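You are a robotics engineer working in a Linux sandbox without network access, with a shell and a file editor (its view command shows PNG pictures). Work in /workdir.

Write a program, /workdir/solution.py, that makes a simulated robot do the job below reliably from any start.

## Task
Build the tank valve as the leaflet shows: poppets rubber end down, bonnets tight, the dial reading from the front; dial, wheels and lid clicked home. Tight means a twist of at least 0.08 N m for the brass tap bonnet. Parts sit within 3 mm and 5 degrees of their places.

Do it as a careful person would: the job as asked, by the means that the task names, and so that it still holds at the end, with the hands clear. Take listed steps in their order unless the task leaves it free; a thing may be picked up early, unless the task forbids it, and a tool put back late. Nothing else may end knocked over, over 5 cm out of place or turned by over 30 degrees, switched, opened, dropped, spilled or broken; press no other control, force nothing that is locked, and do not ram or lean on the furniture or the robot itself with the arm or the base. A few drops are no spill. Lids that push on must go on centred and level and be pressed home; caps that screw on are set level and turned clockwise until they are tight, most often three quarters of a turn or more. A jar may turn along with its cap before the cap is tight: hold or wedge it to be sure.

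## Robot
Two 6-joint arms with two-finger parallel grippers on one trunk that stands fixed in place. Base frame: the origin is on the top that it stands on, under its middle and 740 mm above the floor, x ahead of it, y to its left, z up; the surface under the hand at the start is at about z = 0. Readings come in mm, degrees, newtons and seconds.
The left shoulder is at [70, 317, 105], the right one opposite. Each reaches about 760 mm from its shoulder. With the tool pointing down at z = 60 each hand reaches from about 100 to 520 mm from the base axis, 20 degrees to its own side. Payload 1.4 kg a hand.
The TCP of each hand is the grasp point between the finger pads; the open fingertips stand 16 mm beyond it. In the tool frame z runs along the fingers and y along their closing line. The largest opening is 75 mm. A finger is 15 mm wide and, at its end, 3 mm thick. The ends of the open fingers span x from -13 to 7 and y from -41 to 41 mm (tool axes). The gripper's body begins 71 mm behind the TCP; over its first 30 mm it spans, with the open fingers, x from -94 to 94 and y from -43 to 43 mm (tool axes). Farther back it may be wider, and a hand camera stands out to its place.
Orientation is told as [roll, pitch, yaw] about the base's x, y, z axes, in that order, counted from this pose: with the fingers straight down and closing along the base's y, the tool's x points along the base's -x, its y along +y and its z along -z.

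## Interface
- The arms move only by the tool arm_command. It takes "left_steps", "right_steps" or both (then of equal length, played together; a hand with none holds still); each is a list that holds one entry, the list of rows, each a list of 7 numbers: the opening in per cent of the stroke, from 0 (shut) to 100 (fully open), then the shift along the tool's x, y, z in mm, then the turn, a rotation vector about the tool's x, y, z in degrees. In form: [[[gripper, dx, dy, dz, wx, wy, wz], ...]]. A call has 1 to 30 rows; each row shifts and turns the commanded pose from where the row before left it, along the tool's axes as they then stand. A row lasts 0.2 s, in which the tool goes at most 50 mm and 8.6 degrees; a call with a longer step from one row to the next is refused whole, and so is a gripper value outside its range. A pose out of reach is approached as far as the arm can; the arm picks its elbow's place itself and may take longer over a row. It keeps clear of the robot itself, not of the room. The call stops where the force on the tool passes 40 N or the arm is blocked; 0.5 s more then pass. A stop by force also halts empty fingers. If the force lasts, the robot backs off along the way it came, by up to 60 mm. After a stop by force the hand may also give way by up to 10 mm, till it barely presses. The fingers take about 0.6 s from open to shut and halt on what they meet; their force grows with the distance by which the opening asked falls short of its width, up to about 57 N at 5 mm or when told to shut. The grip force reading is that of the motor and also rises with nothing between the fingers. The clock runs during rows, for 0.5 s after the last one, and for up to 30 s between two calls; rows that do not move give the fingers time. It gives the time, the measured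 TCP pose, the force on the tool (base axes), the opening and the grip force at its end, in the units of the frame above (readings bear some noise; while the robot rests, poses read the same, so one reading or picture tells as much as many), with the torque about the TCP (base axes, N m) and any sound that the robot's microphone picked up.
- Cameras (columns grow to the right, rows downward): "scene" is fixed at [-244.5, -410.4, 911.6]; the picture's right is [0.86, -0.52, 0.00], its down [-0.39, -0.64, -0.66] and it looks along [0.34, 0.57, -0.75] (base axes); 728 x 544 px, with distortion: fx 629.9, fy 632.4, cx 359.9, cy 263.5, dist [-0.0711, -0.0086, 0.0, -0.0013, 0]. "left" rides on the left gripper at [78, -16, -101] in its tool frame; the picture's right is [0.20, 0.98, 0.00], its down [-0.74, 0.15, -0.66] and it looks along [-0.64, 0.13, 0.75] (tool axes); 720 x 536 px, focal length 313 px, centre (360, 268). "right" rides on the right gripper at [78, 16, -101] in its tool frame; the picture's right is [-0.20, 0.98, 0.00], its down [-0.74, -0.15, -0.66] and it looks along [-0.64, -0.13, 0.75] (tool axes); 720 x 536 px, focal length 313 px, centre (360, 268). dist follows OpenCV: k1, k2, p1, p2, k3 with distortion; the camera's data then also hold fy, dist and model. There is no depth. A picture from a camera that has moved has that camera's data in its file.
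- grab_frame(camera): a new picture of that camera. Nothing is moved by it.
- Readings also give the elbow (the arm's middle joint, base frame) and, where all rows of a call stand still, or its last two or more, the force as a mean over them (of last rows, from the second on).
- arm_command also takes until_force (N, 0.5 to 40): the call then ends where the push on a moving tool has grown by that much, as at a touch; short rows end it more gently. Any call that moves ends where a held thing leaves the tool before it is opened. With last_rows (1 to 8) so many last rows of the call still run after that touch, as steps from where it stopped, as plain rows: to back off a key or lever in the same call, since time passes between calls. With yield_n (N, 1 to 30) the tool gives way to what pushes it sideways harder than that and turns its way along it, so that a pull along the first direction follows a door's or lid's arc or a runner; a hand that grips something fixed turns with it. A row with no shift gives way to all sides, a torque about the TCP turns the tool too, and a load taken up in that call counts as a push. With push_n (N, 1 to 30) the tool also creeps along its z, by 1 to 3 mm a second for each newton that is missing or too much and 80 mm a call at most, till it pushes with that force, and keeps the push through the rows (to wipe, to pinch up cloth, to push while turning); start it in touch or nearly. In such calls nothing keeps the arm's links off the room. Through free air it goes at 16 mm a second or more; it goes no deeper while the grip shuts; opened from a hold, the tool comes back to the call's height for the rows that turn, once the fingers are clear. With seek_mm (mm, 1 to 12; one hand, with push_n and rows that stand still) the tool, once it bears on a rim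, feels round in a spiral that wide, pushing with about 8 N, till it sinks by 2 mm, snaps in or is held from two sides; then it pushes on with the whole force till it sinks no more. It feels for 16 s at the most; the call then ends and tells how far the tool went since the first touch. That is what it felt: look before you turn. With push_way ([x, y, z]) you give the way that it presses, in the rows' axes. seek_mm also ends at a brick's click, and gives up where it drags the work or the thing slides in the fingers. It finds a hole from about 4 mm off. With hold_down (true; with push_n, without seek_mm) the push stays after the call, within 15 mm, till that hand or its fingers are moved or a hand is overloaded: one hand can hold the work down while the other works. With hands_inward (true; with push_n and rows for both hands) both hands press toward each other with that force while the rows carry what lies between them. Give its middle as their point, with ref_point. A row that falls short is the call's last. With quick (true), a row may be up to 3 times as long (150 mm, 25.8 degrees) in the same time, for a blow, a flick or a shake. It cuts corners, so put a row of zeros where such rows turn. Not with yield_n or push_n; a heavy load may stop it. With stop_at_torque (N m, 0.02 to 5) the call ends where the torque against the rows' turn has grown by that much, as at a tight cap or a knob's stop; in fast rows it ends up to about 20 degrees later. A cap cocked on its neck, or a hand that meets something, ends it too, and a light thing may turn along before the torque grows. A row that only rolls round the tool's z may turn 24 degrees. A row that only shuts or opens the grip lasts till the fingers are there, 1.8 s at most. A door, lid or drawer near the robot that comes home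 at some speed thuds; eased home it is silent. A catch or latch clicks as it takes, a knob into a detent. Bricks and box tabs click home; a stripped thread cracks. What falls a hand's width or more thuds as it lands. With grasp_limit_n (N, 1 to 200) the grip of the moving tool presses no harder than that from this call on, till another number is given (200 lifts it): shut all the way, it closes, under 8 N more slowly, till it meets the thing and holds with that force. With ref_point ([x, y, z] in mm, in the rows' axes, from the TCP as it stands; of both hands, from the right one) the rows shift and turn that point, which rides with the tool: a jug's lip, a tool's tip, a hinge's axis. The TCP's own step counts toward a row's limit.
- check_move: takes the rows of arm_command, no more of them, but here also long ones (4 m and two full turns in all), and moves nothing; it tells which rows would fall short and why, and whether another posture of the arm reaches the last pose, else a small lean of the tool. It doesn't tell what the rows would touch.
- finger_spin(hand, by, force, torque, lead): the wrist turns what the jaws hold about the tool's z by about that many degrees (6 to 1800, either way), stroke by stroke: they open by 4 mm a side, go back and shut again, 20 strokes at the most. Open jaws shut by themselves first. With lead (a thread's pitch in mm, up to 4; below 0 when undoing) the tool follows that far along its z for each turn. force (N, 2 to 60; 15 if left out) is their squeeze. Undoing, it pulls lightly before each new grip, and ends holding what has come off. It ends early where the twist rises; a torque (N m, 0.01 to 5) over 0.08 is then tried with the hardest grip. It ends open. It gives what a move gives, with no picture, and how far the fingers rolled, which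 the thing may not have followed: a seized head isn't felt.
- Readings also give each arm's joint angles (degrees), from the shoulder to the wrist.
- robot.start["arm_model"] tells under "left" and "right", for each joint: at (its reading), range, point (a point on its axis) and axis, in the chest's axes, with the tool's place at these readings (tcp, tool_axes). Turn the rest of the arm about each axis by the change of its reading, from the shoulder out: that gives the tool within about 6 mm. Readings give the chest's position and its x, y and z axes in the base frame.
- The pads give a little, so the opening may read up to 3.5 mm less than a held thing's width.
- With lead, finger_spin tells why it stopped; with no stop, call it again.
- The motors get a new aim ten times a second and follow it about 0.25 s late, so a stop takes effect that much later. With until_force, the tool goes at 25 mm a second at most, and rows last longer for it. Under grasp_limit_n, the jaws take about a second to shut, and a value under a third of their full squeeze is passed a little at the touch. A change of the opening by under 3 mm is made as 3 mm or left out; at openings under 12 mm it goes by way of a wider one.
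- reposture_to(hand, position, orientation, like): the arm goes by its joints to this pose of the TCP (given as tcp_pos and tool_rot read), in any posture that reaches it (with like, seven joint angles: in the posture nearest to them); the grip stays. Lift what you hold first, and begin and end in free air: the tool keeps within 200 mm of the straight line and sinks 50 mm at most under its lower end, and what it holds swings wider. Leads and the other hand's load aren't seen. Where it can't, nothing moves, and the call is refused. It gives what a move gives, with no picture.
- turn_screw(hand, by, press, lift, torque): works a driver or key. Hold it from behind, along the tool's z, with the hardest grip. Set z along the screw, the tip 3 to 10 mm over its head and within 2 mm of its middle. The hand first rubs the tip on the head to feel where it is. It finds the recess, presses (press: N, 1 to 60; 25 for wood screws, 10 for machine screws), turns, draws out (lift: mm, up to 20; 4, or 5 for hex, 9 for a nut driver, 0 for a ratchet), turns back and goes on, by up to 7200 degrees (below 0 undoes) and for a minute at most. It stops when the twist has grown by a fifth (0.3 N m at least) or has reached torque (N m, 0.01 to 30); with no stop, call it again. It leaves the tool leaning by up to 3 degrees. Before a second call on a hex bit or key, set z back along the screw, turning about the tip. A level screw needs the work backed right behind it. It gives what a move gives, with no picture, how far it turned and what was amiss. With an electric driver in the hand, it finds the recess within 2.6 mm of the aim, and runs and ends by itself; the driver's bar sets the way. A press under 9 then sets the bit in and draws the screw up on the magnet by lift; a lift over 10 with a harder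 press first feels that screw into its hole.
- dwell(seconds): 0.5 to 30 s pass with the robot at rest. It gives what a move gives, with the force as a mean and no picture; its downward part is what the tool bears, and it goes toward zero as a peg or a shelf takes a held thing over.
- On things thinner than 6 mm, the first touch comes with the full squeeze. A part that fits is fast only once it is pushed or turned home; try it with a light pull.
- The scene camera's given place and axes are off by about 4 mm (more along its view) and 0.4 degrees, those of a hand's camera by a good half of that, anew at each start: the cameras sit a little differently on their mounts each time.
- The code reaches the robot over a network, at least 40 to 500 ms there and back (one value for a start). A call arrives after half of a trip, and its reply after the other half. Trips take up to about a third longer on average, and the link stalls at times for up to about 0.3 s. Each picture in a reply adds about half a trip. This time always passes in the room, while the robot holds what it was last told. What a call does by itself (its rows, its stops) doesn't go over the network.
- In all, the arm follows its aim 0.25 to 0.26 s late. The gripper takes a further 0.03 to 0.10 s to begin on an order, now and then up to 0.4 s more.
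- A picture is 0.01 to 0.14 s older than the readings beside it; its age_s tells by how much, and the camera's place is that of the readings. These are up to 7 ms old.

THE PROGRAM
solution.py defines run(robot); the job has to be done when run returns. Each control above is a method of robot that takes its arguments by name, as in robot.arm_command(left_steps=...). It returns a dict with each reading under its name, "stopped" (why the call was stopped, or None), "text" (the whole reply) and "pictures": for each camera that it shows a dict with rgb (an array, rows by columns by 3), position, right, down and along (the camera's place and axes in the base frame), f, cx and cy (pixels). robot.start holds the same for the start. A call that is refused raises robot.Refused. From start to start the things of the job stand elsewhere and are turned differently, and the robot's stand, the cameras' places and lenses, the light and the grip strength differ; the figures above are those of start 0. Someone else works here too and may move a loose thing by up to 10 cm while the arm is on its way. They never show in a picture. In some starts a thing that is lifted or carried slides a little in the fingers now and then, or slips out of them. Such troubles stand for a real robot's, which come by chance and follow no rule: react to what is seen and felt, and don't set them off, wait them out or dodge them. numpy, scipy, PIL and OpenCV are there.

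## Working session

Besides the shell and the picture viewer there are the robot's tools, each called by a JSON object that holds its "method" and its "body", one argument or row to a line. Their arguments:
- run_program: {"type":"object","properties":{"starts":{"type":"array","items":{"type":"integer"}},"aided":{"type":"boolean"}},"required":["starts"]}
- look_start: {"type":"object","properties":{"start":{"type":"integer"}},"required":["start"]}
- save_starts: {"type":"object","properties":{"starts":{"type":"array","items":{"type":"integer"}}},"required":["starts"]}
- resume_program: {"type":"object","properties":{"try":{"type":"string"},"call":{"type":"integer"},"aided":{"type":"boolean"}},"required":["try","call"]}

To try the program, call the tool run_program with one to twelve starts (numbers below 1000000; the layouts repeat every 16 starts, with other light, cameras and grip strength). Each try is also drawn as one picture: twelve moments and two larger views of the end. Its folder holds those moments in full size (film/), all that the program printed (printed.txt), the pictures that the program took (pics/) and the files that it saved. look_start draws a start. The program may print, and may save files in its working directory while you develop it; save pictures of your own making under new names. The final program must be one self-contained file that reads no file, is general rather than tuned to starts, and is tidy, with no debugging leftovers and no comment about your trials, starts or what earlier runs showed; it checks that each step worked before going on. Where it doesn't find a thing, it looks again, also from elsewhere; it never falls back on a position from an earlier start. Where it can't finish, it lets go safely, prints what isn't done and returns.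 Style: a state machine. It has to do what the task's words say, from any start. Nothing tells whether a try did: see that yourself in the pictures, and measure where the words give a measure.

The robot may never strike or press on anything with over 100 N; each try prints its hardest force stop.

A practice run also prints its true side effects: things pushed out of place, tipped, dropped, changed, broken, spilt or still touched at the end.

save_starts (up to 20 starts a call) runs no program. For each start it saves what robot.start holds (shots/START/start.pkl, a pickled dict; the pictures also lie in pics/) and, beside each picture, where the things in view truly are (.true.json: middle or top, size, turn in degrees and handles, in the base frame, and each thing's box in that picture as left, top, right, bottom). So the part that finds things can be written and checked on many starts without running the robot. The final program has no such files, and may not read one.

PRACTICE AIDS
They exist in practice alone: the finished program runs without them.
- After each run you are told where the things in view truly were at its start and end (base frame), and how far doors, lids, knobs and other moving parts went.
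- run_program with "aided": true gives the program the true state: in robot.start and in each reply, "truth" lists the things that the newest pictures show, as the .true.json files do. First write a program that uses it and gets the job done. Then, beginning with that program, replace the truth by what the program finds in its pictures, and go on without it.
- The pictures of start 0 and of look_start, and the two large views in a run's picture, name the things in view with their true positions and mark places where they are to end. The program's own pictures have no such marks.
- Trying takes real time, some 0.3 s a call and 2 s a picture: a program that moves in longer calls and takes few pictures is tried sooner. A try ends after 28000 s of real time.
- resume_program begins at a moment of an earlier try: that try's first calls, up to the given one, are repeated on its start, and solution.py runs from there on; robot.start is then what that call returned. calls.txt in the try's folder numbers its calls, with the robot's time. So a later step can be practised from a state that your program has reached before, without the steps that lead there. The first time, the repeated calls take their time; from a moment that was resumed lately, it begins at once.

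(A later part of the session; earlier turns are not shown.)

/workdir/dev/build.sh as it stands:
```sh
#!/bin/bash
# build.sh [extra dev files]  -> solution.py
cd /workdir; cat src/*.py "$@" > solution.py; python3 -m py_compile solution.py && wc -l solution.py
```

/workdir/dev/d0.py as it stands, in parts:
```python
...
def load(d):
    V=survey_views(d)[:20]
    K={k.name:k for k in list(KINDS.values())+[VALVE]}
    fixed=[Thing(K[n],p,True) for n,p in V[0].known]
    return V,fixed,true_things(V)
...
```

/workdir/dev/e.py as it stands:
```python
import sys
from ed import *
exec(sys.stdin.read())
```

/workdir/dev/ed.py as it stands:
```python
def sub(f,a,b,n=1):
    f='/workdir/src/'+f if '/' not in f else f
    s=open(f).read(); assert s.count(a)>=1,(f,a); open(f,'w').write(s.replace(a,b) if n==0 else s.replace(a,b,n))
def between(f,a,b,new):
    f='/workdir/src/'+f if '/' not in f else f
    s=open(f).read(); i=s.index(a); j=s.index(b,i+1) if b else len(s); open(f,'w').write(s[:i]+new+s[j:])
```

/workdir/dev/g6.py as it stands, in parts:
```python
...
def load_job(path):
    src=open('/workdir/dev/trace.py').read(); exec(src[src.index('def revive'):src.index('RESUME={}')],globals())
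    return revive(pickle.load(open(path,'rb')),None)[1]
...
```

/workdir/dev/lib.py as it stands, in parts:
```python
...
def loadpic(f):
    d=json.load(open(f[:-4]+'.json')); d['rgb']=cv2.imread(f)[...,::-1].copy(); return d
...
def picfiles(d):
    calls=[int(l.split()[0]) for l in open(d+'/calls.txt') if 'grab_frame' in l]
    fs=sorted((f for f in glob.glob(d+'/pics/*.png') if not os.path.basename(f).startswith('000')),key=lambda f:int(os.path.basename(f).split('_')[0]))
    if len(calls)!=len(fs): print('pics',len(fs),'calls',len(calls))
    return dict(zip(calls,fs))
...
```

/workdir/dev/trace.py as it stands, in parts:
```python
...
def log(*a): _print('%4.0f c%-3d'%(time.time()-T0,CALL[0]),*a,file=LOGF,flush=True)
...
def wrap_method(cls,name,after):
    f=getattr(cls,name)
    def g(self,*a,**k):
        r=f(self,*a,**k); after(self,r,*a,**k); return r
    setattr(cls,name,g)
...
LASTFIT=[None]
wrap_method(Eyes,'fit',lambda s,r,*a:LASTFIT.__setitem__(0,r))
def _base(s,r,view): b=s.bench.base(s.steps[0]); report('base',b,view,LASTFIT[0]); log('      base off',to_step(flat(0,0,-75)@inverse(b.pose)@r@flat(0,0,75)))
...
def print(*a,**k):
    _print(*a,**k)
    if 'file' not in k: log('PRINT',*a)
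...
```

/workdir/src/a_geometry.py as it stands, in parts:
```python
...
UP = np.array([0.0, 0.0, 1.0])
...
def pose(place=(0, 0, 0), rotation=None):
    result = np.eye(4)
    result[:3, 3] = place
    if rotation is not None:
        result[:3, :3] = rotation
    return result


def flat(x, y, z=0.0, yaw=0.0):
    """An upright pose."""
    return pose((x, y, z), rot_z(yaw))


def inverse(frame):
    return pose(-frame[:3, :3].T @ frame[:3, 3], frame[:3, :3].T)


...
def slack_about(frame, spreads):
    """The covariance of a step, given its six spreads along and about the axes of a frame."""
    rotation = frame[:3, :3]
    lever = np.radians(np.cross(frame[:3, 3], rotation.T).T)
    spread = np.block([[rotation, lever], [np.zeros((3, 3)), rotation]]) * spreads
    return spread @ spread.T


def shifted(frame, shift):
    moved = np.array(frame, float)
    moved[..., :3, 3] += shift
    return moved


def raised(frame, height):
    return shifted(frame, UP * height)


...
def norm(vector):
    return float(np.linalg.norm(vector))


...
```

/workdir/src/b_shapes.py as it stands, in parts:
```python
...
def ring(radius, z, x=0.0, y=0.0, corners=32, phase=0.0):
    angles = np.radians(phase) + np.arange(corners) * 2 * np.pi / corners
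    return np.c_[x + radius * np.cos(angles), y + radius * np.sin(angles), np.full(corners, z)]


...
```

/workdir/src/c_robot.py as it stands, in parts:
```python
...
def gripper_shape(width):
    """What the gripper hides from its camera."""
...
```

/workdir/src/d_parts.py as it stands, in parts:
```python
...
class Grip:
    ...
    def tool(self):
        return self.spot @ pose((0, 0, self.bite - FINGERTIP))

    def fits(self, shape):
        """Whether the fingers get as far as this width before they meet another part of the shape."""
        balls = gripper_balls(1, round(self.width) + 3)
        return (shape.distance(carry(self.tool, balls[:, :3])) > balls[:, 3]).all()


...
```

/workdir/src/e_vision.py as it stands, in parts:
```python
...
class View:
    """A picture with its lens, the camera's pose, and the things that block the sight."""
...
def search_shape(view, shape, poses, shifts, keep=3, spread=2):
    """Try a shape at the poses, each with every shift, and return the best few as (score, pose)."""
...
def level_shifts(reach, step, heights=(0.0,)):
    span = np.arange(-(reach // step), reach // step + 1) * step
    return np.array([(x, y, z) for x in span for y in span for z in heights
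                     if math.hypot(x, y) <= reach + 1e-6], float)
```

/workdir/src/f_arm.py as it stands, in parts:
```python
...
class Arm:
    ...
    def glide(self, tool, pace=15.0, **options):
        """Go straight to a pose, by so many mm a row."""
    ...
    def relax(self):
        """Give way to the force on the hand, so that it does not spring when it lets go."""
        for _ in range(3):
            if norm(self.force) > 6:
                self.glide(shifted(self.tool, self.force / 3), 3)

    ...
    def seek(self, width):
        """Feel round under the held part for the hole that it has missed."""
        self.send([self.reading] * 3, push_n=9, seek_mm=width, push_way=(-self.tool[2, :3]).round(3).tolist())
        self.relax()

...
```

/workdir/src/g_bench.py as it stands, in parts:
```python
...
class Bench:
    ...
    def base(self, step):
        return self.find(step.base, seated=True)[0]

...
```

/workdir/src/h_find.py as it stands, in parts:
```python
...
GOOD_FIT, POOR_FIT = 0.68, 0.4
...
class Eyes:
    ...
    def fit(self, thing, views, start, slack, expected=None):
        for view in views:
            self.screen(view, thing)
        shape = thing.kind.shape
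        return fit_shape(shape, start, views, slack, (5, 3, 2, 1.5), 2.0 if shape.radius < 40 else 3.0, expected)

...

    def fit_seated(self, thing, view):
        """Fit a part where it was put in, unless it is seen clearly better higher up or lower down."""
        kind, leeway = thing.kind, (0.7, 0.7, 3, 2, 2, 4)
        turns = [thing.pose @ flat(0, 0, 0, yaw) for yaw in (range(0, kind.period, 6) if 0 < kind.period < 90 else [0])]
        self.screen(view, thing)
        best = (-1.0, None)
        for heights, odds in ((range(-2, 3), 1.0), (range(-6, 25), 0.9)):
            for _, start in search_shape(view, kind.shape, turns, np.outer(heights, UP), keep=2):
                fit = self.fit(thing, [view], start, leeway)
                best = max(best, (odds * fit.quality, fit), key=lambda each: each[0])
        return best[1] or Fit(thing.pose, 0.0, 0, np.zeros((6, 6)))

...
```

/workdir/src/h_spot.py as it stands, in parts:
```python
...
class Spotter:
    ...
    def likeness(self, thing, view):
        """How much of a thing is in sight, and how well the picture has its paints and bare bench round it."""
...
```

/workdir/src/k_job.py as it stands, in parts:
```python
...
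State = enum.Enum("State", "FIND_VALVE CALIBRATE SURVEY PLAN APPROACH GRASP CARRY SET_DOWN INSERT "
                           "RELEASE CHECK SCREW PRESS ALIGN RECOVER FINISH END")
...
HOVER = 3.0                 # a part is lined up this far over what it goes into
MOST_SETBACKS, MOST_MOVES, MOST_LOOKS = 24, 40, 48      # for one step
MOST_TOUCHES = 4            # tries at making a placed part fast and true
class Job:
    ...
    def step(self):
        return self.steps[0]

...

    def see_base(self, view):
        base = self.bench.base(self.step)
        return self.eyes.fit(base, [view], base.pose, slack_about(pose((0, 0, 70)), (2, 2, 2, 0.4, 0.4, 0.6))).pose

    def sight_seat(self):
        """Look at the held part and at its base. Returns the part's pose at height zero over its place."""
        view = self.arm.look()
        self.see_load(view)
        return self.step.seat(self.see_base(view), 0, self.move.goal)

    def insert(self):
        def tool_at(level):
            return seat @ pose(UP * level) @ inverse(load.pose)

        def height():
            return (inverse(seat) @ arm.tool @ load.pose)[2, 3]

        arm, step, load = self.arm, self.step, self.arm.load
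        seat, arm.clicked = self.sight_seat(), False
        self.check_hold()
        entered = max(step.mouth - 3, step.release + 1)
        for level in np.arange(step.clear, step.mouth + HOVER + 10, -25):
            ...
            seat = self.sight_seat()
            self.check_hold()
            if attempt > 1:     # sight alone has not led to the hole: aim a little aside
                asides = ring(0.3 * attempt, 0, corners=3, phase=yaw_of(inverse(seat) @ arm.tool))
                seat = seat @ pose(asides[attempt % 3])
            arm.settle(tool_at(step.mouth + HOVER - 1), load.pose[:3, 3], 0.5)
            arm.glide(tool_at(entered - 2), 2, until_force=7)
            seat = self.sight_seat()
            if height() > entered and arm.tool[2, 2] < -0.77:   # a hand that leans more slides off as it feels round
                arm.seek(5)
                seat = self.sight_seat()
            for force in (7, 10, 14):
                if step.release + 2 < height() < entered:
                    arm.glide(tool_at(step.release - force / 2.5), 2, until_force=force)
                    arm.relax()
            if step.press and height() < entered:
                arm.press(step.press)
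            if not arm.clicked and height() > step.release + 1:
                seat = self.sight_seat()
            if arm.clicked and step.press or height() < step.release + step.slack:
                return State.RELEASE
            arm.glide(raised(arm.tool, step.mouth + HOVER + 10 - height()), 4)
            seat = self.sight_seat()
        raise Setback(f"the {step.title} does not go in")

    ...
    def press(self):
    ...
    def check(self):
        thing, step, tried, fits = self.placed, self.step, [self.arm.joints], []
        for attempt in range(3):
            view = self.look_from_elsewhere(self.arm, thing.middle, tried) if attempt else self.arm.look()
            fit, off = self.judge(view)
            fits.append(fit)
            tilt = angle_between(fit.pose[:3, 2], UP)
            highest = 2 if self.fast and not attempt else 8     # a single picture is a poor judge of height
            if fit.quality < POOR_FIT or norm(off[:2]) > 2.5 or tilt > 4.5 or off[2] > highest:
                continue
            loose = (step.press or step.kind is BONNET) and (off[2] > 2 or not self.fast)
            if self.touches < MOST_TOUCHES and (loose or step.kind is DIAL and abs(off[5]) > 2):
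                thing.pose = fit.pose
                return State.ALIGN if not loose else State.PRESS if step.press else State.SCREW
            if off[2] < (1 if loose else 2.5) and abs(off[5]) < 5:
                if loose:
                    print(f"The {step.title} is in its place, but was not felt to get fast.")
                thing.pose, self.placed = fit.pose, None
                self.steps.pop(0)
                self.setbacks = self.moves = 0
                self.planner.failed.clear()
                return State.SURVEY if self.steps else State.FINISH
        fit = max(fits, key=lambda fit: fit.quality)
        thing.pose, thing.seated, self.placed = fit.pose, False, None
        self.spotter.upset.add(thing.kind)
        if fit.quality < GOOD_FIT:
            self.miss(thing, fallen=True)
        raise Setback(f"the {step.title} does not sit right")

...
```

```bash
cd /workdir; cat dev/ins.py; python3 dev/ins.py 032 | tail -40; grep -n "base " runs/032_start199/log.txt | sed -n '/c53[0-9]/p;/c54[0-9]/p' | cut -c1-200
```

```text
import re,sys,glob,numpy as np
rows=[];tot={}
for f in sorted(sum([glob.glob('/workdir/runs/%s_start*/log.txt'%r) for r in sys.argv[1:]],[])):
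    L=open(f).read().split('\n'); step=None; seat=None; pend=None; ins=False
    for l in L:
        m=re.search(r'MOVE (.*) (left|right) cost .* tilt (\d+)/(\d+) w (\S+)',l)
        if m: step=m.group(1); tilt=int(m.group(4)); w=m.group(5)
        if l.endswith(' INSERT'): n=0; k=(step.split()[-1],tilt>30); tot.setdefault(k,[0,0]); tot[k][0]+=1
        m=re.search(r'over seat \[(.*)\]',l)
        if m:
            seat=np.array(m.group(1).split(),float)
            if pend: print(*pend,'-> %5.1f %5.1f'%(np.hypot(*seat[:2]),seat[2])); pend=None
        if 'seek_mm' in l:
            n+=1; tot[k][1]+=n==1
            pend=(f.split('/')[-2],l.split()[1],step.ljust(15),'tilt %2d'%tilt,'try',n,'off %.1f z %.1f'%(np.hypot(*seat[:2]),seat[2]),re.search(r'first touch: (\[.*?\])',l).group(1) if 'first touch: [' in l else '', (l.split('stopped')[1][22:60] if 'stopped' in l else ''))
print(tot)
032_start191 c379 green wheel     tilt 15 try 1 off 1.1 z 103.1 [-0.2, 0.8, -8.3] : it sank and bears again, or is held  ->   0.4  94.3
032_start191 c480 lid             tilt 22 try 1 off 0.9 z 113.2 [-0.6, 1.5, 0.5]  ->   3.2 109.6
032_start193 c92 left poppet     tilt  0 try 1 off 1.1 z 74.3 [-0.3, 1.9, -3.3]  ->   1.8  61.0
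032_start193 c403 green wheel     tilt 30 try 1 off 0.9 z 102.9 [-0.3, -0.7, -9.6] : it sank and bears again, or is held  ->   0.3  93.2
032_start193 c452 left hose stub  tilt 15 try 1 off 1.7 z 114.3 [-1.0, 1.6, -0.7]  ->   1.1  79.8
032_start194 c225 right bonnet    tilt 15 try 1 off 1.1 z 89.8 [-0.2, -0.8, -12.6] : it sank and bears again, or is held  ->   0.5  76.8
032_start194 c401 green wheel     tilt 23 try 1 off 1.0 z 102.0 [0.5, 0.1, -8.3]  it sank and bears again, or is held f ->   0.4  93.6
032_start195 c294 right bonnet    tilt  0 try 1 off 1.4 z 89.6 [0.0, 0.5, -3.2]  ->   0.9  77.4
032_start195 c695 right hose stub tilt  8 try 1 off 0.6 z 116.1 [-0.8, 2.3, -1.3]  ->   0.5 115.3
032_start196 c343 dial            tilt  8 try 1 off 1.1 z 79.5 [1.0, -0.2, -0.5]  ->   0.6  75.4
032_start196 c476 right hose stub tilt 15 try 1 off 2.6 z 114.1 [2.2, 0.8, -0.2]  ->   1.7  80.0
032_start197 c121 left poppet     tilt  0 try 1 off 1.4 z 74.2 [0.8, -1.8, -6.2]  ->   3.3  57.0
032_start198 c499 lid             tilt 37 try 1 off 0.7 z 113.9 [-0.9, 1.1, -0.7]  ->   0.5 108.2
032_start199 c394 red wheel       tilt  8 try 1 off 1.5 z 102.4 [-1.2, 0.2, -8.8] : it sank and bears again, or is held  ->   0.2  93.6
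032_start199 c418 green wheel     tilt 23 try 1 off 0.8 z 103.4 [-0.5, 0.2, -2.9] : it sank and bears again, or is held  ->   0.8  92.5
032_start199 c466 left hose stub  tilt  8 try 1 off 1.0 z 116.8 [-1.2, 1.0, 0.6]  ->   1.1  90.0
032_start199 c539 lid             tilt 22 try 1 off 3.1 z 114.7 [-0.9, 0.6, -1.3]  ->   7.2 111.0
032_start201 c404 green wheel     tilt 15 try 1 off 0.6 z 101.6 [0.6, -0.7, 0.0]  ->   0.8  93.8
{('poppet', False): [24, 2], ('bonnet', False): [12, 2], ('bonnet', True): [13, 0], ('rotor', False): [11, 0], ('dial', False): [12, 1], ('wheel', False): [24, 6], ('housing', False): [12, 0], ('stub', False): [24, 4], ('lid', True): [2, 1], ('lid', False): [10, 2], ('rotor', True): [1, 0]}
1209: 925 c530    base housing q0.85 290 at [315.8 -99.   77.9] tilt 0.1 yaw 179.8
1210: 925 c530       base off [ 0.2  0.2  1.  -0.   0.  -0.2]
1218: 927 c533    base housing q0.71 348 at [319.2 -99.7  76.4] tilt 0.1 yaw 179.8
1219: 927 c533       base off [-3.1  0.9 -0.4  0.   0.1 -0.2]
1230: 930 c538    base housing q0.83 442 at [316.8 -99.1  78.1] tilt 0.5 yaw 179.9
1231: 930 c538       base off [-1.   0.1  1.3  0.4 -0.4 -0.1]
1239: 943 c541    base housing q0.54 501 at [314.8 -98.5  79.4] tilt 1.4 yaw -179.4
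1240: 943 c541       base off [ 0.8  0.5  2.5 -1.2 -0.7  0.6]
1255: 952 c549    base housing q0.74 139 at [316.6 -99.3  77.9] tilt 0.1 yaw -180.0
1256: 952 c549       base off [-0.6  0.5  1.   0.  -0.  -0. ]
```

```bash
cd /workdir; cat src/e_vision.py; cat dev/g6.py | head -40
```

```text
# --------------------------------------------------------------------------------------
# Pictures, and fitting a shape's edges to them.
# --------------------------------------------------------------------------------------

class View:
    """A picture with its lens, the camera's pose, and the things that block the sight."""

    def __init__(self, picture):
        self.rgb = np.asarray(picture["rgb"])
        self.image = cv2.GaussianBlur(self.rgb.astype(np.float32), (0, 0), 0.6)
        self.focal = np.array([picture["f"], picture.get("fy", picture["f"])], float)
        self.centre = np.array([picture["cx"], picture["cy"]], float)
        self.bend = np.asarray(picture.get("dist", np.zeros(5)), float)
        left, _, right = np.linalg.svd(np.c_[picture["right"], picture["down"], picture["along"]])
        self.camera = pose(picture["position"], left @ right)
        self.joints = None      # of the arm that took it
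        self.hand = []          # what blocks the sight: (shape, pose in the camera's frame, margin)
        self.screens = []       # the same for things on the bench
        self.maps = {}
        self.tones = None       # its colours as against those of the bench

    def pixels(self, points):
        """Where points given in the camera's frame fall."""
        plane = points[..., :2] / np.maximum(points[..., 2:], 1.0)
        if self.bend.any():
            k1, k2, p1, p2, k3 = self.bend
            x, y = plane[..., 0], plane[..., 1]
            r2 = np.minimum(x * x + y * y, 1.5)
            gain = 1 + r2 * (k1 + r2 * (k2 + r2 * k3))
            plane = np.stack([x * gain + 2 * p1 * x * y + p2 * (r2 + 2 * x * x),
                              y * gain + p1 * (r2 + 2 * y * y) + 2 * p2 * x * y], axis=-1)
        return plane * self.focal + self.centre

    def project(self, points):
        return self.pixels(carry(inverse(self.camera), points))

    def rays(self, pixels):
        matrix = np.array([[self.focal[0], 0, self.centre[0]],
                           [0, self.focal[1], self.centre[1]], [0, 0, 1]])
        plane = cv2.undistortPoints(np.reshape(pixels, (-1, 1, 2)).astype(float), matrix, self.bend)
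        return np.c_[plane[:, 0], np.ones(len(plane))] @ self.camera[:3, :3].T

    def on_level(self, pixels, height):
        """Where the pixels' rays meet the level plane at a height."""
        rays, eye = self.rays(pixels), self.camera[:3, 3]
        return eye + rays * (height - eye[2]) / np.minimum(rays[:, 2:], -1e-3)

    def inside(self, pixels):
        size = np.array(self.rgb.shape[1::-1])
        return ((pixels >= 3) & (pixels <= size - 4)).all(axis=-1)

    def shows(self, points):
        """Which points, given in the camera's frame, are in the picture and not blocked."""
        clear = self.inside(self.pixels(points)) & (points[:, 2] > 20)
        for shape, frame, margin in self.hand + self.screens:
            local = inverse(frame)
            clear[clear] = ~shape.hides(carry(local, points[clear]), local[:3, 3], margin)
        return clear

    def sample(self, pixels, image=None):
        image = self.image if image is None else image
        grid = pixels.reshape(len(pixels), -1, 2).astype(np.float32)
        values = cv2.remap(image, grid, None, cv2.INTER_LINEAR, borderMode=cv2.BORDER_REPLICATE)
        return values.reshape(pixels.shape[:-1] + image.shape[2:])

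    def outline(self, shape, placed, gap=3.0):
        """The edge points of a shape (placed in the camera's frame), their pixels and normals."""
        eye = inverse(placed)[:3, 3]
        scale = norm(eye - shape.middle) / self.focal[0]
        points, directions = shape.edges(eye, gap * scale)
        seen = self.shows(carry(placed, points))
        points, directions = points[seen], directions[seen]
        pixels = self.pixels(carry(placed, points))
        along = self.pixels(carry(placed, points + 0.1 * scale * directions)) - pixels
        keep = np.linalg.norm(along, axis=1) > 0.03
        return points[keep], pixels[keep], unit(along[keep]) @ np.array([[0, 1], [-1, 0]])

    def nearest_edges(self, pixels, normals, reach):
        """How far along each normal the likeliest edge lies, and its contrast."""
        offsets = np.arange(-reach - 1.5, reach + 1.6, 0.5)
        sideways = normals @ np.array([[0, 1], [-1, 0]])
        grid = (pixels[:, None, None] + offsets[:, None, None] * normals[:, None, None]
                + np.array([-1.4, 0, 1.4])[:, None] * sideways[:, None, None])
        profile = self.sample(grid).mean(axis=2)
        slope = np.linalg.norm(profile[:, 2:] - profile[:, :-2], axis=2)
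        contrast = slope / np.sqrt(profile[:, 1:-1].mean(axis=2) + 15)
        before, here, after = slope[:, :-2], slope[:, 1:-1], slope[:, 2:]
        offsets, contrast = offsets[2:-2], contrast[:, 1:-1]
        merit = np.where((here >= before) & (here > after), contrast, 0)
        merit = np.minimum(merit, 3.0) * np.exp(-0.5 * (offsets / (0.7 * reach)) ** 2)
        best = (np.arange(len(pixels)), merit.argmax(axis=1))
        bend = np.minimum(before[best] - 2 * here[best] + after[best], -1e-6)
        fine = np.clip(0.25 * (before[best] - after[best]) / bend, -0.25, 0.25)
        return offsets[best[1]] + fine, np.where(merit[best] > 0, contrast[best], 0)


@dataclass
class Fit:
    pose: np.ndarray
    quality: float              # share of the outline that has an edge on it
    points: int
    information: np.ndarray     # about a step in the shape's own frame, from the edges alone


def fit_shape(shape, start, views, slack, reaches=(8, 5, 3, 2, 1.5), gap=3.0, expected=None):
    """Move a shape from a first pose until its edges lie on those in the pictures.

    slack: how far the pose may be from the expected one (or else from the first one), as six
    numbers in the shape's frame or as their covariance. reaches: in pixels, one for each round.
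    """
    slack = np.asarray(slack, float)
    prior = np.diag(slack ** -2.0) if slack.ndim == 1 else np.linalg.inv(slack)
    current, expected = start, first_of(expected, start)
    for reach in reaches:
        slopes, misses, contrasts = [], [], []
        for view in views:
            placed = inverse(view.camera) @ current
            points, pixels, normals = view.outline(shape, placed, gap)
            if len(points) < 4:
                continue
            miss, contrast = view.nearest_edges(pixels, normals, reach)
            slopes.append(np.stack([
                np.sum((view.pixels(carry(placed @ from_step(step), points)) - pixels) * normals, 1)
                for step in 0.01 * np.eye(6)], axis=1) / 0.01)
            misses.append(miss)
            contrasts.append(contrast)
        if sum(map(len, misses)) < 12:
            return Fit(start, 0.0, 0, np.zeros((6, 6)))
        slope, miss, contrast = np.vstack(slopes), np.concatenate(misses), np.concatenate(contrasts)
        trust = np.clip((contrast - 0.2) / 0.8, 0, 1) / 0.9 ** 2
        step, away = np.zeros(6), to_step(inverse(expected) @ current)
        for width in np.linspace(1.0, 0.3, 6) * reach:
            weight = trust / (1 + ((miss - slope @ step) / width) ** 2) ** 2
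            information = slope.T @ (slope * weight[:, None])
            step = np.linalg.solve(information + prior, slope.T @ (weight * miss) - prior @ away)
        current = current @ from_step(step)
    on_edge = np.clip((contrast - 0.2) / 0.4, 0, 1) * np.exp(-0.5 * ((miss - slope @ step) / 0.8) ** 2)
    return Fit(current, float(on_edge.mean()), len(miss), information)


def edge_maps(view, spread):
    """For eight directions of the normal: how clear an edge lies near each pixel."""
    if spread not in view.maps:
        image = cv2.GaussianBlur(view.image, (0, 0), 0.7)
        scale = 1 / np.sqrt(image.mean(axis=2) + 15)
        dx, dy = (cv2.Sobel(image, cv2.CV_32F, *order, scale=0.125) for order in ((1, 0), (0, 1)))
        xx, xy, yy = (np.sum(a * b, axis=2) * scale ** 2 for a, b in ((dx, dx), (dx, dy), (dy, dy)))
        strength = np.clip((np.sqrt(xx + yy) - 0.12) / 0.6, 0, 1)
        kernel = cv2.getStructuringElement(cv2.MORPH_ELLIPSE, (2 * spread + 1,) * 2)
        maps = []
        for angle in np.arange(8) * np.pi / 8:
            c, s = math.cos(angle), math.sin(angle)
            share = (c * c * xx + 2 * c * s * xy + s * s * yy) / (xx + yy + 1e-9)
            plain = cv2.dilate((strength * share ** 3).astype(np.float32), kernel)
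            maps.append(cv2.GaussianBlur(plain, (0, 0), 0.5 * spread + 0.3))
        view.maps[spread] = np.array(maps)
    return view.maps[spread]


def search_shape(view, shape, poses, shifts, keep=3, spread=2):
    """Try a shape at the poses, each with every shift, and return the best few as (score, pose)."""
    maps, to_camera, found = edge_maps(view, spread), inverse(view.camera), []
    height, width = maps.shape[1:]
    moves = shifts @ to_camera[:3, :3].T
    for start in poses:
        points, _, normals = view.outline(shape, to_camera @ start, gap=5.0)
        if len(points) < 10:
            continue
        thin = slice(None, None, 1 + len(points) // 200)
        points, normals = points[thin], normals[thin]
        bins = np.round(np.arctan2(normals[:, 1], normals[:, 0]) * 8 / np.pi).astype(int) % 8
        pixels = np.round(view.pixels(carry(to_camera @ start, points) + moves[:, None])).astype(int)
        scores = maps[bins, np.clip(pixels[..., 1], 0, height - 1),
                      np.clip(pixels[..., 0], 0, width - 1)].mean(axis=1)
        found.append((float(scores.max()), shifted(start, shifts[scores.argmax()])))
    return sorted(found, key=lambda item: -item[0])[:keep]


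def level_shifts(reach, step, heights=(0.0,)):
    span = np.arange(-(reach // step), reach // step + 1) * step
    return np.array([(x, y, z) for x in span for y in span for z in heights
                     if math.hypot(x, y) <= reach + 1e-6], float)


from g1 import *
def load_job(path):
    src=open('/workdir/dev/trace.py').read(); exec(src[src.index('def revive'):src.index('RESUME={}')],globals())
    return revive(pickle.load(open(path,'rb')),None)[1]
if __name__=='__main__':
  for p,h in (('024_start10/states/626_RECOVER.pkl',1),('023_start26/states/650_RECOVER.pkl',1),('023_start26/states/237_RECOVER.pkl',0),('023_start10/states/243_RECOVER.pkl',0)):
    job=load_job('/workdir/runs/'+p); arm=job.arms[h]; b=job.bench
    *body,tl=arm.frames(arm.joints); B=place_balls(tl,gripper_balls(arm.side,round(arm.width)))[0]
    print(p,arm.joints.round(),arm.tool[:3,3])
    for k,s in enumerate(STAND.shape.solids):
        d=s.distance(B[:,:3])-B[:,3]
        if d.min()<70: print('  solid',k,d.min().round(1),B[d.argmin()].round(),gripper_balls(arm.side,round(arm.width))[d.argmin()].round())
    for f,balls,n in zip(body,LINK_BALLS,'upper fore wrist motor'.split()):
        L=place_balls(f,balls)[0]; print('  ',n,'to stand',[(k,(s.distance(L[:,:3])-L[:,3]).min().round()) for k,s in enumerate(STAND.shape.solids) if (s.distance(L[:,:3])-L[:,3]).min()<60],'to hand',ball_gaps(B[None],L).round())
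```

```bash
cd /workdir; cat > dev/ck2.py <<'E'
"""base fits during INSERT: plain against several starts"""
from g6 import *
def one(f):
    d=f.split('/states')[0]; c=int(f.split('/')[-1][:3]); job=load_job(f); P=picfiles(d)
    if not os.path.exists(d+'/fits.pkl'): return []
    nxt=min([int(g.split('/')[-1][:3]) for g in glob.glob(d+'/states/*') if int(g.split('/')[-1][:3])>c]+[9999])
    F=pickle.load(open(d+'/fits.pkl','rb'))['fits']; out=[]
    arm=job.arm; base=job.bench.base(job.step)
    for b in F:
        if b['tag']!='base' or not c<b['call']<=nxt or b['call'] not in P: continue
        l=[x for x in F if x['tag']=='load' and x['call']==b['call']]
        if not l: continue
        v=View(loadpic(P[b['call']])); v.camera=b['camera']; v.hand=[(gripper_shape(round(b['width'])), inverse(arm.mount), 1.5)]
        arm.load.thing.pose=l[0]['pose']
        slack=slack_about(pose((0, 0, 70)), (2, 2, 2, 0.4, 0.4, 0.6))
        t=time.time(); f0=job.eyes.fit(base,[v],base.pose,slack); t0=time.time()-t
        fs=[job.eyes.fit(base,[v],base.pose@pose(s),slack,base.pose) for s in ring(2,0,corners=4)]
        f1=max(fs,key=lambda f:f.quality)
        top=lambda f:(inverse(base.pose)@f.pose@flat(0,0,75))[:3,3]-(0,0,75)
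        out.append((d.split('/')[-1],b['call'],job.step.title,base.kind.name,f0.quality,top(f0),f1.quality,top(f1),t0))
    return out
if __name__=='__main__':
    F=sorted(sum([glob.glob('/workdir/runs/%s_start*/states/*_INSERT.pkl'%r) for r in sys.argv[1:]],[]))
    with Pool(2) as p: R=sum(p.map(one,F),[])
    pickle.dump(R,open('/workdir/dev/ck2.pkl','wb')); print(len(R),'time',np.mean([r[-1] for r in R]))
    for r in R:
        if norm((r[5]-r[7])[:2])>1 and r[6]>r[4] or r[4]<0.6: print(*r[:4],'old %.2f'%r[4],r[5].round(1),'new %.2f'%r[6],r[7].round(1))
E
dev/build.sh dev/trace.py; cd dev; time OMP_NUM_THREADS=1 python3 ck2.py 031 032 | tail -70
```

```text
2757 solution.py
1019 time 0.04420999385657792
031_start178 363 dial valve old 0.61 [-1.2  0.   0.2] new 0.89 [ 1.9 -0.   0.6]
031_start178 467 left hose stub housing old 0.52 [1.6 0.8 0.9] new 0.52 [1.6 0.8 0.7]
031_start178 470 left hose stub housing old 0.54 [-1.  -0.3  1.5] new 0.80 [-1.  -3.3  1.5]
031_start178 509 lid housing old 0.73 [ 1.5 -0.9 -1.4] new 0.88 [-1.4 -0.2  1. ]
031_start180 507 right hose stub housing old 0.57 [-2.3  1.9  1.2] new 0.57 [-2.3  1.9  1.2]
031_start180 524 lid housing old 0.47 [-0.5  1.  -0. ] new 0.56 [2.9 1.6 0.2]
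031_start180 527 lid housing old 0.43 [-0.8  0.8  0.3] new 0.54 [-0.4  3.6  0.3]
031_start180 530 lid housing old 0.37 [-0.2 -1.2  2.7] new 0.42 [0.7 1.1 2.3]
031_start181 501 lid housing old 0.51 [-0.2 -0.7  0.3] new 0.58 [ 0.1 -0.9  0.3]
031_start182 651 lid housing old 0.65 [-0.2 -0.   0.5] new 0.87 [-0.4 -1.7  1.3]
031_start182 653 lid housing old 0.58 [1.8 0.4 0.7] new 0.83 [ 1.8 -0.8  1.9]
031_start183 516 right hose stub housing old 0.63 [ 0.6 -0.8  2.6] new 0.78 [ 0.4 -2.5  2.2]
031_start184 503 left hose stub housing old 0.59 [1.5 1.1 0.1] new 0.59 [1.5 1.1 0.1]
031_start184 562 lid housing old 0.60 [ 0.3 -0.5  1.2] new 0.82 [ 0.3 -0.2  2.3]
031_start185 456 right hose stub housing old 0.62 [-0.7  0.1 -0.7] new 0.81 [ 2.2 -0.1  0.1]
031_start185 482 lid housing old 0.73 [0.2 0.6 1.5] new 0.80 [-1.   0.3  1.3]
031_start185 484 lid housing old 0.67 [0.6 1.5 1.5] new 0.72 [-0.6  0.6  1.4]
031_start186 660 housing valve old 0.33 [ 0.6  0.1 -1. ] new 0.54 [3.3 0.5 0.3]
031_start186 755 lid housing old 0.63 [-0.3  1.4  1.7] new 0.83 [-0.5 -1.2  1.3]
031_start187 497 lid housing old 0.44 [-0.5 -1.   2.4] new 0.64 [ 1.  -0.1  3. ]
031_start188 408 red wheel valve old 0.57 [ 1.1 -1.4 -0.5] new 0.81 [ 2.1 -1.6 -0.7]
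031_start188 576 lid housing old 0.46 [-1.8 -1.4  1.6] new 0.46 [-1.8 -1.4  1.6]
031_start188 579 lid housing old 0.31 [-1.2 -1.5  2.3] new 0.31 [-1.2 -1.5  2.3]
031_start189 589 lid housing old 0.48 [-2.1  1.2 -1.7] new 0.46 [-1.1 -0.4  0.4]
031_start189 592 lid housing old 0.50 [1.4 1.2 0.3] new 0.50 [1.4 1.2 0.2]
032_start190 484 lid housing old 0.57 [-0.3 -0.3  1.2] new 0.82 [0.1 0.6 2. ]
032_start191 470 lid housing old 0.74 [ 0.  -0.2  0.9] new 0.87 [1.3 0.1 0.7]
032_start191 481 lid housing old 0.64 [-0.9 -0.8  1.3] new 0.69 [2.  1.3 1.4]
032_start192 468 right hose stub housing old 0.76 [0.8 0.9 1.7] new 0.93 [-1.3  1.2  1.7]
032_start193 94 left poppet valve old 0.53 [0.2 0.5 0.1] new 0.75 [0.4 2.8 0.2]
032_start193 454 left hose stub housing old 0.52 [-0.5  1.1  0.9] new 0.79 [0.5 1.5 2.8]
032_start193 511 lid housing old 0.49 [-0.8 -0.4  1.5] new 0.61 [ 1.4 -1.5  1.4]
032_start193 517 lid housing old 0.54 [0.4 0.8 1.3] new 0.61 [0.8 0.3 0.9]
032_start195 724 lid housing old 0.63 [-0.5  1.4  0.7] new 0.85 [-0.5 -1.7  0.7]
032_start195 732 lid housing old 0.53 [-0.4 -0.9  1.2] new 0.58 [-2.4 -2.3  2.4]
032_start196 478 right hose stub housing old 0.56 [-2.5  1.5  0.5] new 0.56 [-2.5  1.5  0.5]
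032_start196 512 lid housing old 0.58 [-0.4  0.9  1.4] new 0.70 [-0.3  1.   3.2]
032_start199 468 left hose stub housing old 0.65 [ 0.7 -0.8  1.2] new 0.88 [ 0.8 -3.8  0.6]
032_start199 533 lid housing old 0.71 [-3.1  0.9 -0.4] new 0.83 [-0.1  0.4  1.6]
032_start199 541 lid housing old 0.54 [0.8 0.5 2.5] new 0.60 [-2.2  0.7  2. ]
032_start201 495 lid housing old 0.81 [-0.6 -1.1  1.4] new 0.85 [ 1.8 -1.3 -1.2]
real	2m6.613s
user	3m51.076s
sys	0m1.842s
```

```bash
cd /workdir; python3 - <<'E'
s=open('dev/ck2.py').read()
a=s.index("        fs=[job.eyes.fit"); b=s.index("    return out")
s=s[:a]+'''        S=np.vstack([[(0,0,0)],ring(2,0,corners=4),[(0,0,2),(0,0,-2)],ring(3,0,corners=4,phase=45),ring(4,0,corners=4)])
        fs=[f0]+[job.eyes.fit(base,[v],base.pose@pose(s),slack,base.pose) for s in S[1:]]
        top=lambda f:(inverse(base.pose)@f.pose@flat(0,0,75))[:3,3]-(0,0,75)
        out.append((d.split('/')[-1],b['call'],job.step.title,base.kind.name,np.array([f.quality for f in fs]),np.array([top(f) for f in fs]),t0))
'''+s[b:]
s=s[:s.index("    for r in R:")].replace('ck2.pkl','ck3.pkl')
open('dev/ck3.py','w').write(s)
E
cd dev; time OMP_NUM_THREADS=1 python3 ck3.py 031 032 | tail; python3 - <<'E'
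import pickle,numpy as np
R=pickle.load(open('/workdir/dev/ck3.pkl','rb'))
for name,idx in dict(plain=[0],r2=range(5),r2z=range(7),r3=[0,7,8,9,10],r2r3=[0,1,2,3,4,7,8,9,10],r2z3=range(11)).items():
    idx=list(idx); bad=[]
    for r in R:
        k=idx[r[4][idx].argmax()]; b=r[4].argmax()
        if r[4][b]>r[4][k]+0.04 and np.linalg.norm((r[5][b]-r[5][k])[:2])>0.8: bad.append((r[0],r[1],r[2],round(r[4][k],2),round(r[4][b],2),r[5][k].round(1),r[5][b].round(1)))
    print(name,len(bad))
    if name in('r2','r2z3'):
        for x in bad: print('   ',*x)
E
```

```text
1019 time 0.0442991284790638
plain 33
r2 9
    031_start178 467 left hose stub 0.52 0.85 [1.6 0.8 0.9] [2.6 1.3 2.9]
    031_start180 524 lid 0.56 0.79 [2.9 1.6 0.2] [1.5 2.8 1.8]
    031_start180 527 lid 0.54 0.69 [-0.4  3.6  0.3] [1.2 2.4 1.9]
    031_start182 657 lid 0.73 0.82 [ 1.8 -0.1  0.9] [ 1.5 -1.1  1.8]
    031_start186 660 housing 0.54 0.72 [3.3 0.5 0.3] [3.4 1.9 0. ]
    032_start193 511 lid 0.61 0.68 [ 1.4 -1.5  1.4] [ 0.9 -0.3  1.8]
    032_start195 732 lid 0.58 0.74 [-2.4 -2.3  2.4] [-0.2 -0.6  2.4]
    032_start196 478 right hose stub 0.56 0.86 [-2.5  1.5  0.5] [-3.7  1.2  2.5]
    032_start199 541 lid 0.6 0.75 [-2.2  0.7  2. ] [-2.8 -1.8  0.9]
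r2z 6
r3 8
r2r3 3
r2z3 2
    031_start178 467 left hose stub 0.54 0.85 [1.2 1.1 1.9] [2.6 1.3 2.9]
    032_start196 478 right hose stub 0.58 0.86 [-1.6  1.2  2.1] [-3.7  1.2  2.5]
real	5m59.217s
user	11m10.256s
sys	0m1.953s
```

```bash
cd /workdir; python3 - <<'E'
s=open('dev/ck2.py').read()
a=s.index("        fs=[job.eyes.fit"); b=s.index("    return out")
s=s[:a]+'''        fs=[f0]; t=time.time()
        for spread in (1,):
            for _,st in search_shape(v,base.kind.shape,[base.pose],level_shifts(5,0.7,range(-2,4)),spread=spread):
                fs.append(job.eyes.fit(base,[v],st,slack,base.pose))
        t0=time.time()-t
        top=lambda f:(inverse(base.pose)@f.pose@flat(0,0,75))[:3,3]-(0,0,75)
        out.append((d.split('/')[-1],b['call'],job.step.title,base.kind.name,np.array([f.quality for f in fs]),np.array([top(f) for f in fs]),t0))
'''+s[b:]
s=s[:s.index("    for r in R:")].replace('ck2.pkl','ck4.pkl')
open('dev/ck4.py','w').write(s)
E
cd dev; time OMP_NUM_THREADS=1 python3 ck4.py 031 032 | tail; python3 - <<'E'
import pickle,numpy as np
R=pickle.load(open('/workdir/dev/ck3.pkl','rb')); S=pickle.load(open('/workdir/dev/ck4.pkl','rb'))
for name,idx in dict(search=[0],r2=range(5)).items():
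  bad=[];gain=[]
  for r,s in zip(R,S):
    q=np.r_[s[4],r[4][list(idx)]]; p=np.vstack([s[5],r[5][list(idx)]]); k=q.argmax(); b=r[4].argmax()
    if np.linalg.norm((r[5][b]-p[k])[:2])>0.8:
        if r[4][b]>q[k]+0.04: bad.append((r[0],r[1],r[2],round(q[k],2),round(r[4][b],2),p[k].round(1),r[5][b].round(1)))
        if r[4][b]<q[k]-0.02: gain.append((r[0],r[1],r[2],round(q[k],2),round(r[4][b],2),p[k].round(1),r[5][b].round(1)))
  print(name,len(bad),len(gain))
  for x in bad: print('   bad',*x)
  for x in gain: print('   gain',*x)
E
```

```text
1019 time 0.10694492553471349
search 7 1
   bad 031_start178 467 left hose stub 0.65 0.85 [ 2.3 -0.5  3.6] [2.6 1.3 2.9]
   bad 031_start180 527 lid 0.59 0.69 [3.  1.2 3.6] [1.2 2.4 1.9]
   bad 031_start183 516 right hose stub 0.63 0.78 [ 0.6 -0.8  2.6] [ 0.4 -2.5  2.2]
   bad 031_start185 482 lid 0.73 0.8 [0.2 0.6 1.5] [-1.   0.3  1.3]
   bad 032_start191 481 lid 0.64 0.69 [-0.9 -0.8  1.3] [2.  1.3 1.4]
   bad 032_start199 541 lid 0.54 0.75 [0.8 0.5 2.5] [-2.8 -1.8  0.9]
   bad 032_start201 495 lid 0.81 0.85 [-0.6 -1.1  1.4] [ 1.8 -1.3 -1.2]
   gain 031_start180 507 right hose stub 0.79 0.57 [-3.5  1.5  3.1] [-2.3  1.9  1.2]
r2 3 1
   bad 031_start178 467 left hose stub 0.65 0.85 [ 2.3 -0.5  3.6] [2.6 1.3 2.9]
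   bad 031_start180 527 lid 0.59 0.69 [3.  1.2 3.6] [1.2 2.4 1.9]
   bad 032_start199 541 lid 0.6 0.75 [-2.2  0.7  2. ] [-2.8 -1.8  0.9]
   gain 031_start180 507 right hose stub 0.79 0.57 [-3.5  1.5  3.1] [-2.3  1.9  1.2]
real	1m30.372s
user	2m42.128s
sys	0m9.591s
```

```bash
cd /workdir; cat > dev/ck5.py <<'E'
import re,sys,glob,numpy as np
un={}
for f in sorted(sum([glob.glob('/workdir/runs/%s_start*/log.txt'%r) for r in sys.argv[1:]],[])):
    L=open(f).read().split('\n'); cur=None; prev=''
    for l in L:
        m=re.match(r'\s*\d+ c(\d+)\s+([A-Z_]+)$',l)
        if m:
            if cur and len(cur)>1 and '199' not in f: print(f.split('/')[-2],m.group(1),m.group(2),' | '.join(cur))
            if cur and prev=='RELEASE':
                k=cur[0].split(' q')[0]; un.setdefault(k,[0,0]); un[k][0]+=1; un[k][1]+='False' in cur[0]
            if m.group(2)=='CHECK': cur=[]
            else: cur=None; prev=m.group(2)
        m=re.search(r'check (.*) q(\S+) ',l)
        if m and cur is not None: k=m.group(1); q=m.group(2)
        m=re.search(r'  off \[(.*)\] likeness.*fast (\w+)',l)
        if m and cur is not None and 'base' not in l: cur.append('%s q%s %s %s'%(k,q,' '.join(m.group(1).split()),m.group(2)))
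print(un)
E
python3 dev/ck5.py 025 027 029 031 032 | cut -c1-230
```

```text
025_start138 84 SURVEY poppet q0.83 -0.5 -0.1 9.4 -0.1 -0.3 -0. False | poppet q0.87 0.1 0. 0.3 -0.4 0.8 0. False
025_start151 366 SURVEY green wheel q0.62 0.4 0.2 0.3 -5.2 1.2 0.1 True | green wheel q0.91 -0.2 0.2 0.3 0.2 0.1 -0. True
025_start151 529 SURVEY hose stub q0.60 3.1 0.1 6. 0.7 2. 0.1 False | hose stub q0.53 0.2 -0.3 -2.7 0. 0.9 2.8 False
025_start153 64 SURVEY poppet q0.33 0.2 -0.1 -2.2 0. 0.7 -0. False | poppet q0.47 0.4 -0.3 -6. 0.8 1.2 -0. False
027_start154 89 SURVEY poppet q0.37 -0. 0.1 23.3 -1. 1.6 0. False | poppet q0.88 0.1 -0. 0.2 -0.2 0.1 0. False
027_start159 421 SURVEY hose stub q0.88 0.4 2.6 1.4 0.3 1.3 -0.2 False | hose stub q0.93 -0.6 0.3 -0.9 -0.4 1.2 -0.5 False
027_start165 342 SURVEY green wheel q0.60 -0. -0.1 1.1 4.3 3.3 -0.1 True | green wheel q0.88 0.3 0.3 0.4 0.6 0. -0. True
029_start169 385 SURVEY red wheel q0.53 0. 0.4 1. -2.9 3.7 0.1 True | red wheel q0.83 0.1 0. 0.5 -0.2 -0.6 -0. True
029_start173 485 SURVEY green wheel q0.58 -1.7 -0.5 4. 2.4 -4.4 0.1 True | green wheel q0.87 0.1 -0.1 0.1 -0.1 -0.3 -0. True
029_start174 509 SURVEY red wheel q0.51 0.1 0.2 0.8 4.7 -2.1 0.1 True | red wheel q0.82 0.1 -0.1 0.9 -0.6 -0. -0. True
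029_start175 472 SURVEY hose stub q0.87 1.2 2.2 2. 0.5 -0. -0.3 False | hose stub q0.94 -0.2 -0. -0.2 -0.2 0. -0.2 False
031_start189 450 PRESS green wheel q0.63 -1.2 -0.6 6.4 0.7 -5.2 0. False | green wheel q0.83 -0.4 -0.8 -0.3 0.3 -0.4 0. False
031_start189 482 PRESS green wheel q0.59 -0.9 -0.1 4.3 -1.6 -5.5 -0.1 False | green wheel q0.88 -0.6 -0.1 -0.3 -0.1 0.2 0. False
032_start190 366 SURVEY red wheel q0.54 -0.1 -0.2 1.4 -6.1 1.4 0.1 True | red wheel q0.83 -0.1 -0.2 -0.5 0.6 -0.4 0. True
032_start196 297 SURVEY bonnet q0.75 -0.8 0.4 2.2 -0.9 0.1 0. True | bonnet q0.78 -0.4 -0.7 1. -0. -0.9 -0. True
032_start197 459 SURVEY green wheel q0.59 0.2 0. 0.8 1.6 4.3 -0.1 True | green wheel q0.82 0.2 -0.2 -0. -0.8 -0.2 -0. True
{'poppet': [120, 120], 'bonnet': [119, 119], 'rotor': [58, 58], 'dial': [58, 0], 'red wheel': [58, 0], 'green wheel': [58, 0], 'housing': [58, 58], 'hose stub': [116, 116], 'lid': [58, 1]}
```

```bash
cd /workdir; python3 dev/e.py <<'E'
sub('h_find.py','''    def fit_seated(self, thing, view):
        """Fit a part where it was put in, unless it is seen clearly better higher up or lower down."""
''','''    def fit_base(self, thing, view):
        """Fit what a part goes into. Edges that lie close together are easily mistaken for one
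        another, so the fit is begun from all sides."""
        slack = slack_about(pose((0, 0, 70)), (2, 2, 2, 0.4, 0.4, 0.6))
        fit = self.fit(thing, [view], thing.pose, slack)
        if fit.quality < 0.85:
            other = max((self.fit(thing, [view], shifted(thing.pose, shift), slack, thing.pose)
                         for shift in level_shifts(3, 2, (0, 2))), key=lambda each: each.quality)
            fit = other if other.quality > fit.quality + 0.05 else fit
        return fit

    def fit_seated(self, thing, view):
        """Fit a part where it was put in, unless it is seen clearly better higher up, lower down or aside."""
''')
sub('h_find.py','''        for heights, odds in ((range(-2, 3), 1.0), (range(-6, 25), 0.9)):
            for _, start in search_shape(view, kind.shape, turns, np.outer(heights, UP), keep=2):
''','''        for shifts, odds in ((np.outer(range(-2, 3), UP), 1.0), (np.outer(range(-6, 25), UP), 0.9),
                             (level_shifts(9, 1.5, (0, 2, 4, 6)), 0.87)):
            for _, start in search_shape(view, kind.shape, turns, shifts, keep=2):
''')
between('k_job.py','    def see_base(self, view):','    def sight_seat(self):','''    def see_base(self, view):
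        return self.eyes.fit_base(self.bench.base(self.step), view).pose

''')
sub('k_job.py','''            return (inverse(seat) @ arm.tool @ load.pose)[2, 3]

''','''            return (inverse(seat) @ arm.tool @ load.pose)[2, 3]

        def aside():
            return norm((inverse(seat) @ arm.tool @ load.pose)[:2, 3])

''')
between('k_job.py','''            if height() > entered and arm.tool[2, 2] < -0.77:''','''            arm.glide(raised(arm.tool, step.mouth + HOVER + 10''','''            upright = arm.tool[2, 2] < -0.77    # a hand that leans more slides off as it feels round
            if height() > entered and aside() < 3 and upright:
                arm.seek(5)
                seat = self.sight_seat()
            if aside() < ASTRAY:
                for force in (7, 10, 14):
                    if step.release + 2 < height() < entered:
                        arm.glide(tool_at(step.release - force / 2.5), 2, until_force=force)
                        arm.relax()
                if step.press and height() < entered:
                    arm.press(step.press)
                if step.press and arm.clicked:
                    return State.RELEASE
                if step.press or height() > step.release + 1:
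                    seat = self.sight_seat()
                if height() < step.release + step.slack and aside() < ASTRAY and (attempt > 1 or not step.press):
                    return State.RELEASE
''')
sub('k_job.py','''MOST_SETBACKS, MOST_MOVES''','''ASTRAY = 5.0                # one that is seen this far aside has not gone in
MOST_SETBACKS, MOST_MOVES''')
between('k_job.py','''            highest = 2 if self.fast''','''            loose = (step.press''','''            highest = 2 if self.fast and not attempt else 8     # a single picture is a poor judge of height
            doubtful = fit.quality < POOR_FIT or not self.fast and any(each.quality > fit.quality + 0.1 for each in fits)
            if doubtful or norm(off[:2]) > 2.5 or tilt > 4.5 or off[2] > highest:
                continue
''')
sub('k_job.py','''            if off[2] < (1 if loose else 2.5) and abs(off[5]) < 5:
''','''            if abs(off[5]) < 5 and (off[2] < 1 and fit.quality > GOOD_FIT if loose else off[2] < 2.5):
''')
sub('/workdir/dev/trace.py','''wrap_method(Eyes,'fit',lambda''','''wrap_method(Eyes,'fit_base',lambda''')
E
sed -n '/def insert/,/def release/p;/def check(self/,/Getting out/p' src/k_job.py; dev/build.sh dev/trace.py; awk 'length>120' src/*.py
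```

```text
    def insert(self):
        def tool_at(level):
            return seat @ pose(UP * level) @ inverse(load.pose)

        def height():
            return (inverse(seat) @ arm.tool @ load.pose)[2, 3]

        def aside():
            return norm((inverse(seat) @ arm.tool @ load.pose)[:2, 3])

        arm, step, load = self.arm, self.step, self.arm.load
        seat, arm.clicked = self.sight_seat(), False
        self.check_hold()
        entered = max(step.mouth - 3, step.release + 1)
        for level in np.arange(step.clear, step.mouth + HOVER + 10, -25):
            arm.settle(tool_at(level), load.pose[:3, 3], 2.5, 1)
        for attempt in range(5):
            arm.glide(tool_at(step.mouth + HOVER), 5, until_force=10)
            seat = self.sight_seat()
            self.check_hold()
            if attempt > 1:     # sight alone has not led to the hole: aim a little aside
                asides = ring(0.3 * attempt, 0, corners=3, phase=yaw_of(inverse(seat) @ arm.tool))
                seat = seat @ pose(asides[attempt % 3])
            arm.settle(tool_at(step.mouth + HOVER - 1), load.pose[:3, 3], 0.5)
            arm.glide(tool_at(entered - 2), 2, until_force=7)
            seat = self.sight_seat()
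            upright = arm.tool[2, 2] < -0.77    # a hand that leans more slides off as it feels round
            if height() > entered and aside() < 3 and upright:
                arm.seek(5)
                seat = self.sight_seat()
            if aside() < ASTRAY:
                for force in (7, 10, 14):
                    if step.release + 2 < height() < entered:
                        arm.glide(tool_at(step.release - force / 2.5), 2, until_force=force)
                        arm.relax()
                if step.press and height() < entered:
                    arm.press(step.press)
                if step.press and arm.clicked:
                    return State.RELEASE
                if step.press or height() > step.release + 1:
                    seat = self.sight_seat()
                if height() < step.release + step.slack and aside() < ASTRAY and (attempt > 1 or not step.press):
                    return State.RELEASE
            arm.glide(raised(arm.tool, step.mouth + HOVER + 10 - height()), 4)
            seat = self.sight_seat()
        raise Setback(f"the {step.title} does not go in")

    def release(self):
    def check(self):
        thing, step, tried, fits = self.placed, self.step, [self.arm.joints], []
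        for attempt in range(3):
            view = self.look_from_elsewhere(self.arm, thing.middle, tried) if attempt else self.arm.look()
            fit, off = self.judge(view)
            fits.append(fit)
            tilt = angle_between(fit.pose[:3, 2], UP)
            highest = 2 if self.fast and not attempt else 8     # a single picture is a poor judge of height
            doubtful = fit.quality < POOR_FIT or not self.fast and any(each.quality > fit.quality + 0.1 for each in fits)
            if doubtful or norm(off[:2]) > 2.5 or tilt > 4.5 or off[2] > highest:
                continue
            loose = (step.press or step.kind is BONNET) and (off[2] > 2 or not self.fast)
            if self.touches < MOST_TOUCHES and (loose or step.kind is DIAL and abs(off[5]) > 2):
                thing.pose = fit.pose
                return State.ALIGN if not loose else State.PRESS if step.press else State.SCREW
            if abs(off[5]) < 5 and (off[2] < 1 and fit.quality > GOOD_FIT if loose else off[2] < 2.5):
                if loose:
                    print(f"The {step.title} is in its place, but was not felt to get fast.")
                thing.pose, self.placed = fit.pose, None
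                self.steps.pop(0)
                self.setbacks = self.moves = 0
                self.planner.failed.clear()
                return State.SURVEY if self.steps else State.FINISH
        fit = max(fits, key=lambda fit: fit.quality)
        thing.pose, thing.seated, self.placed = fit.pose, False, None
        self.spotter.upset.add(thing.kind)
        if fit.quality < GOOD_FIT:
            self.miss(thing, fallen=True)
        raise Setback(f"the {step.title} does not sit right")

    # Getting out of trouble -----------------------------------------------------------
2777 solution.py
            doubtful = fit.quality < POOR_FIT or not self.fast and any(each.quality > fit.quality + 0.1 for each in fits)
```

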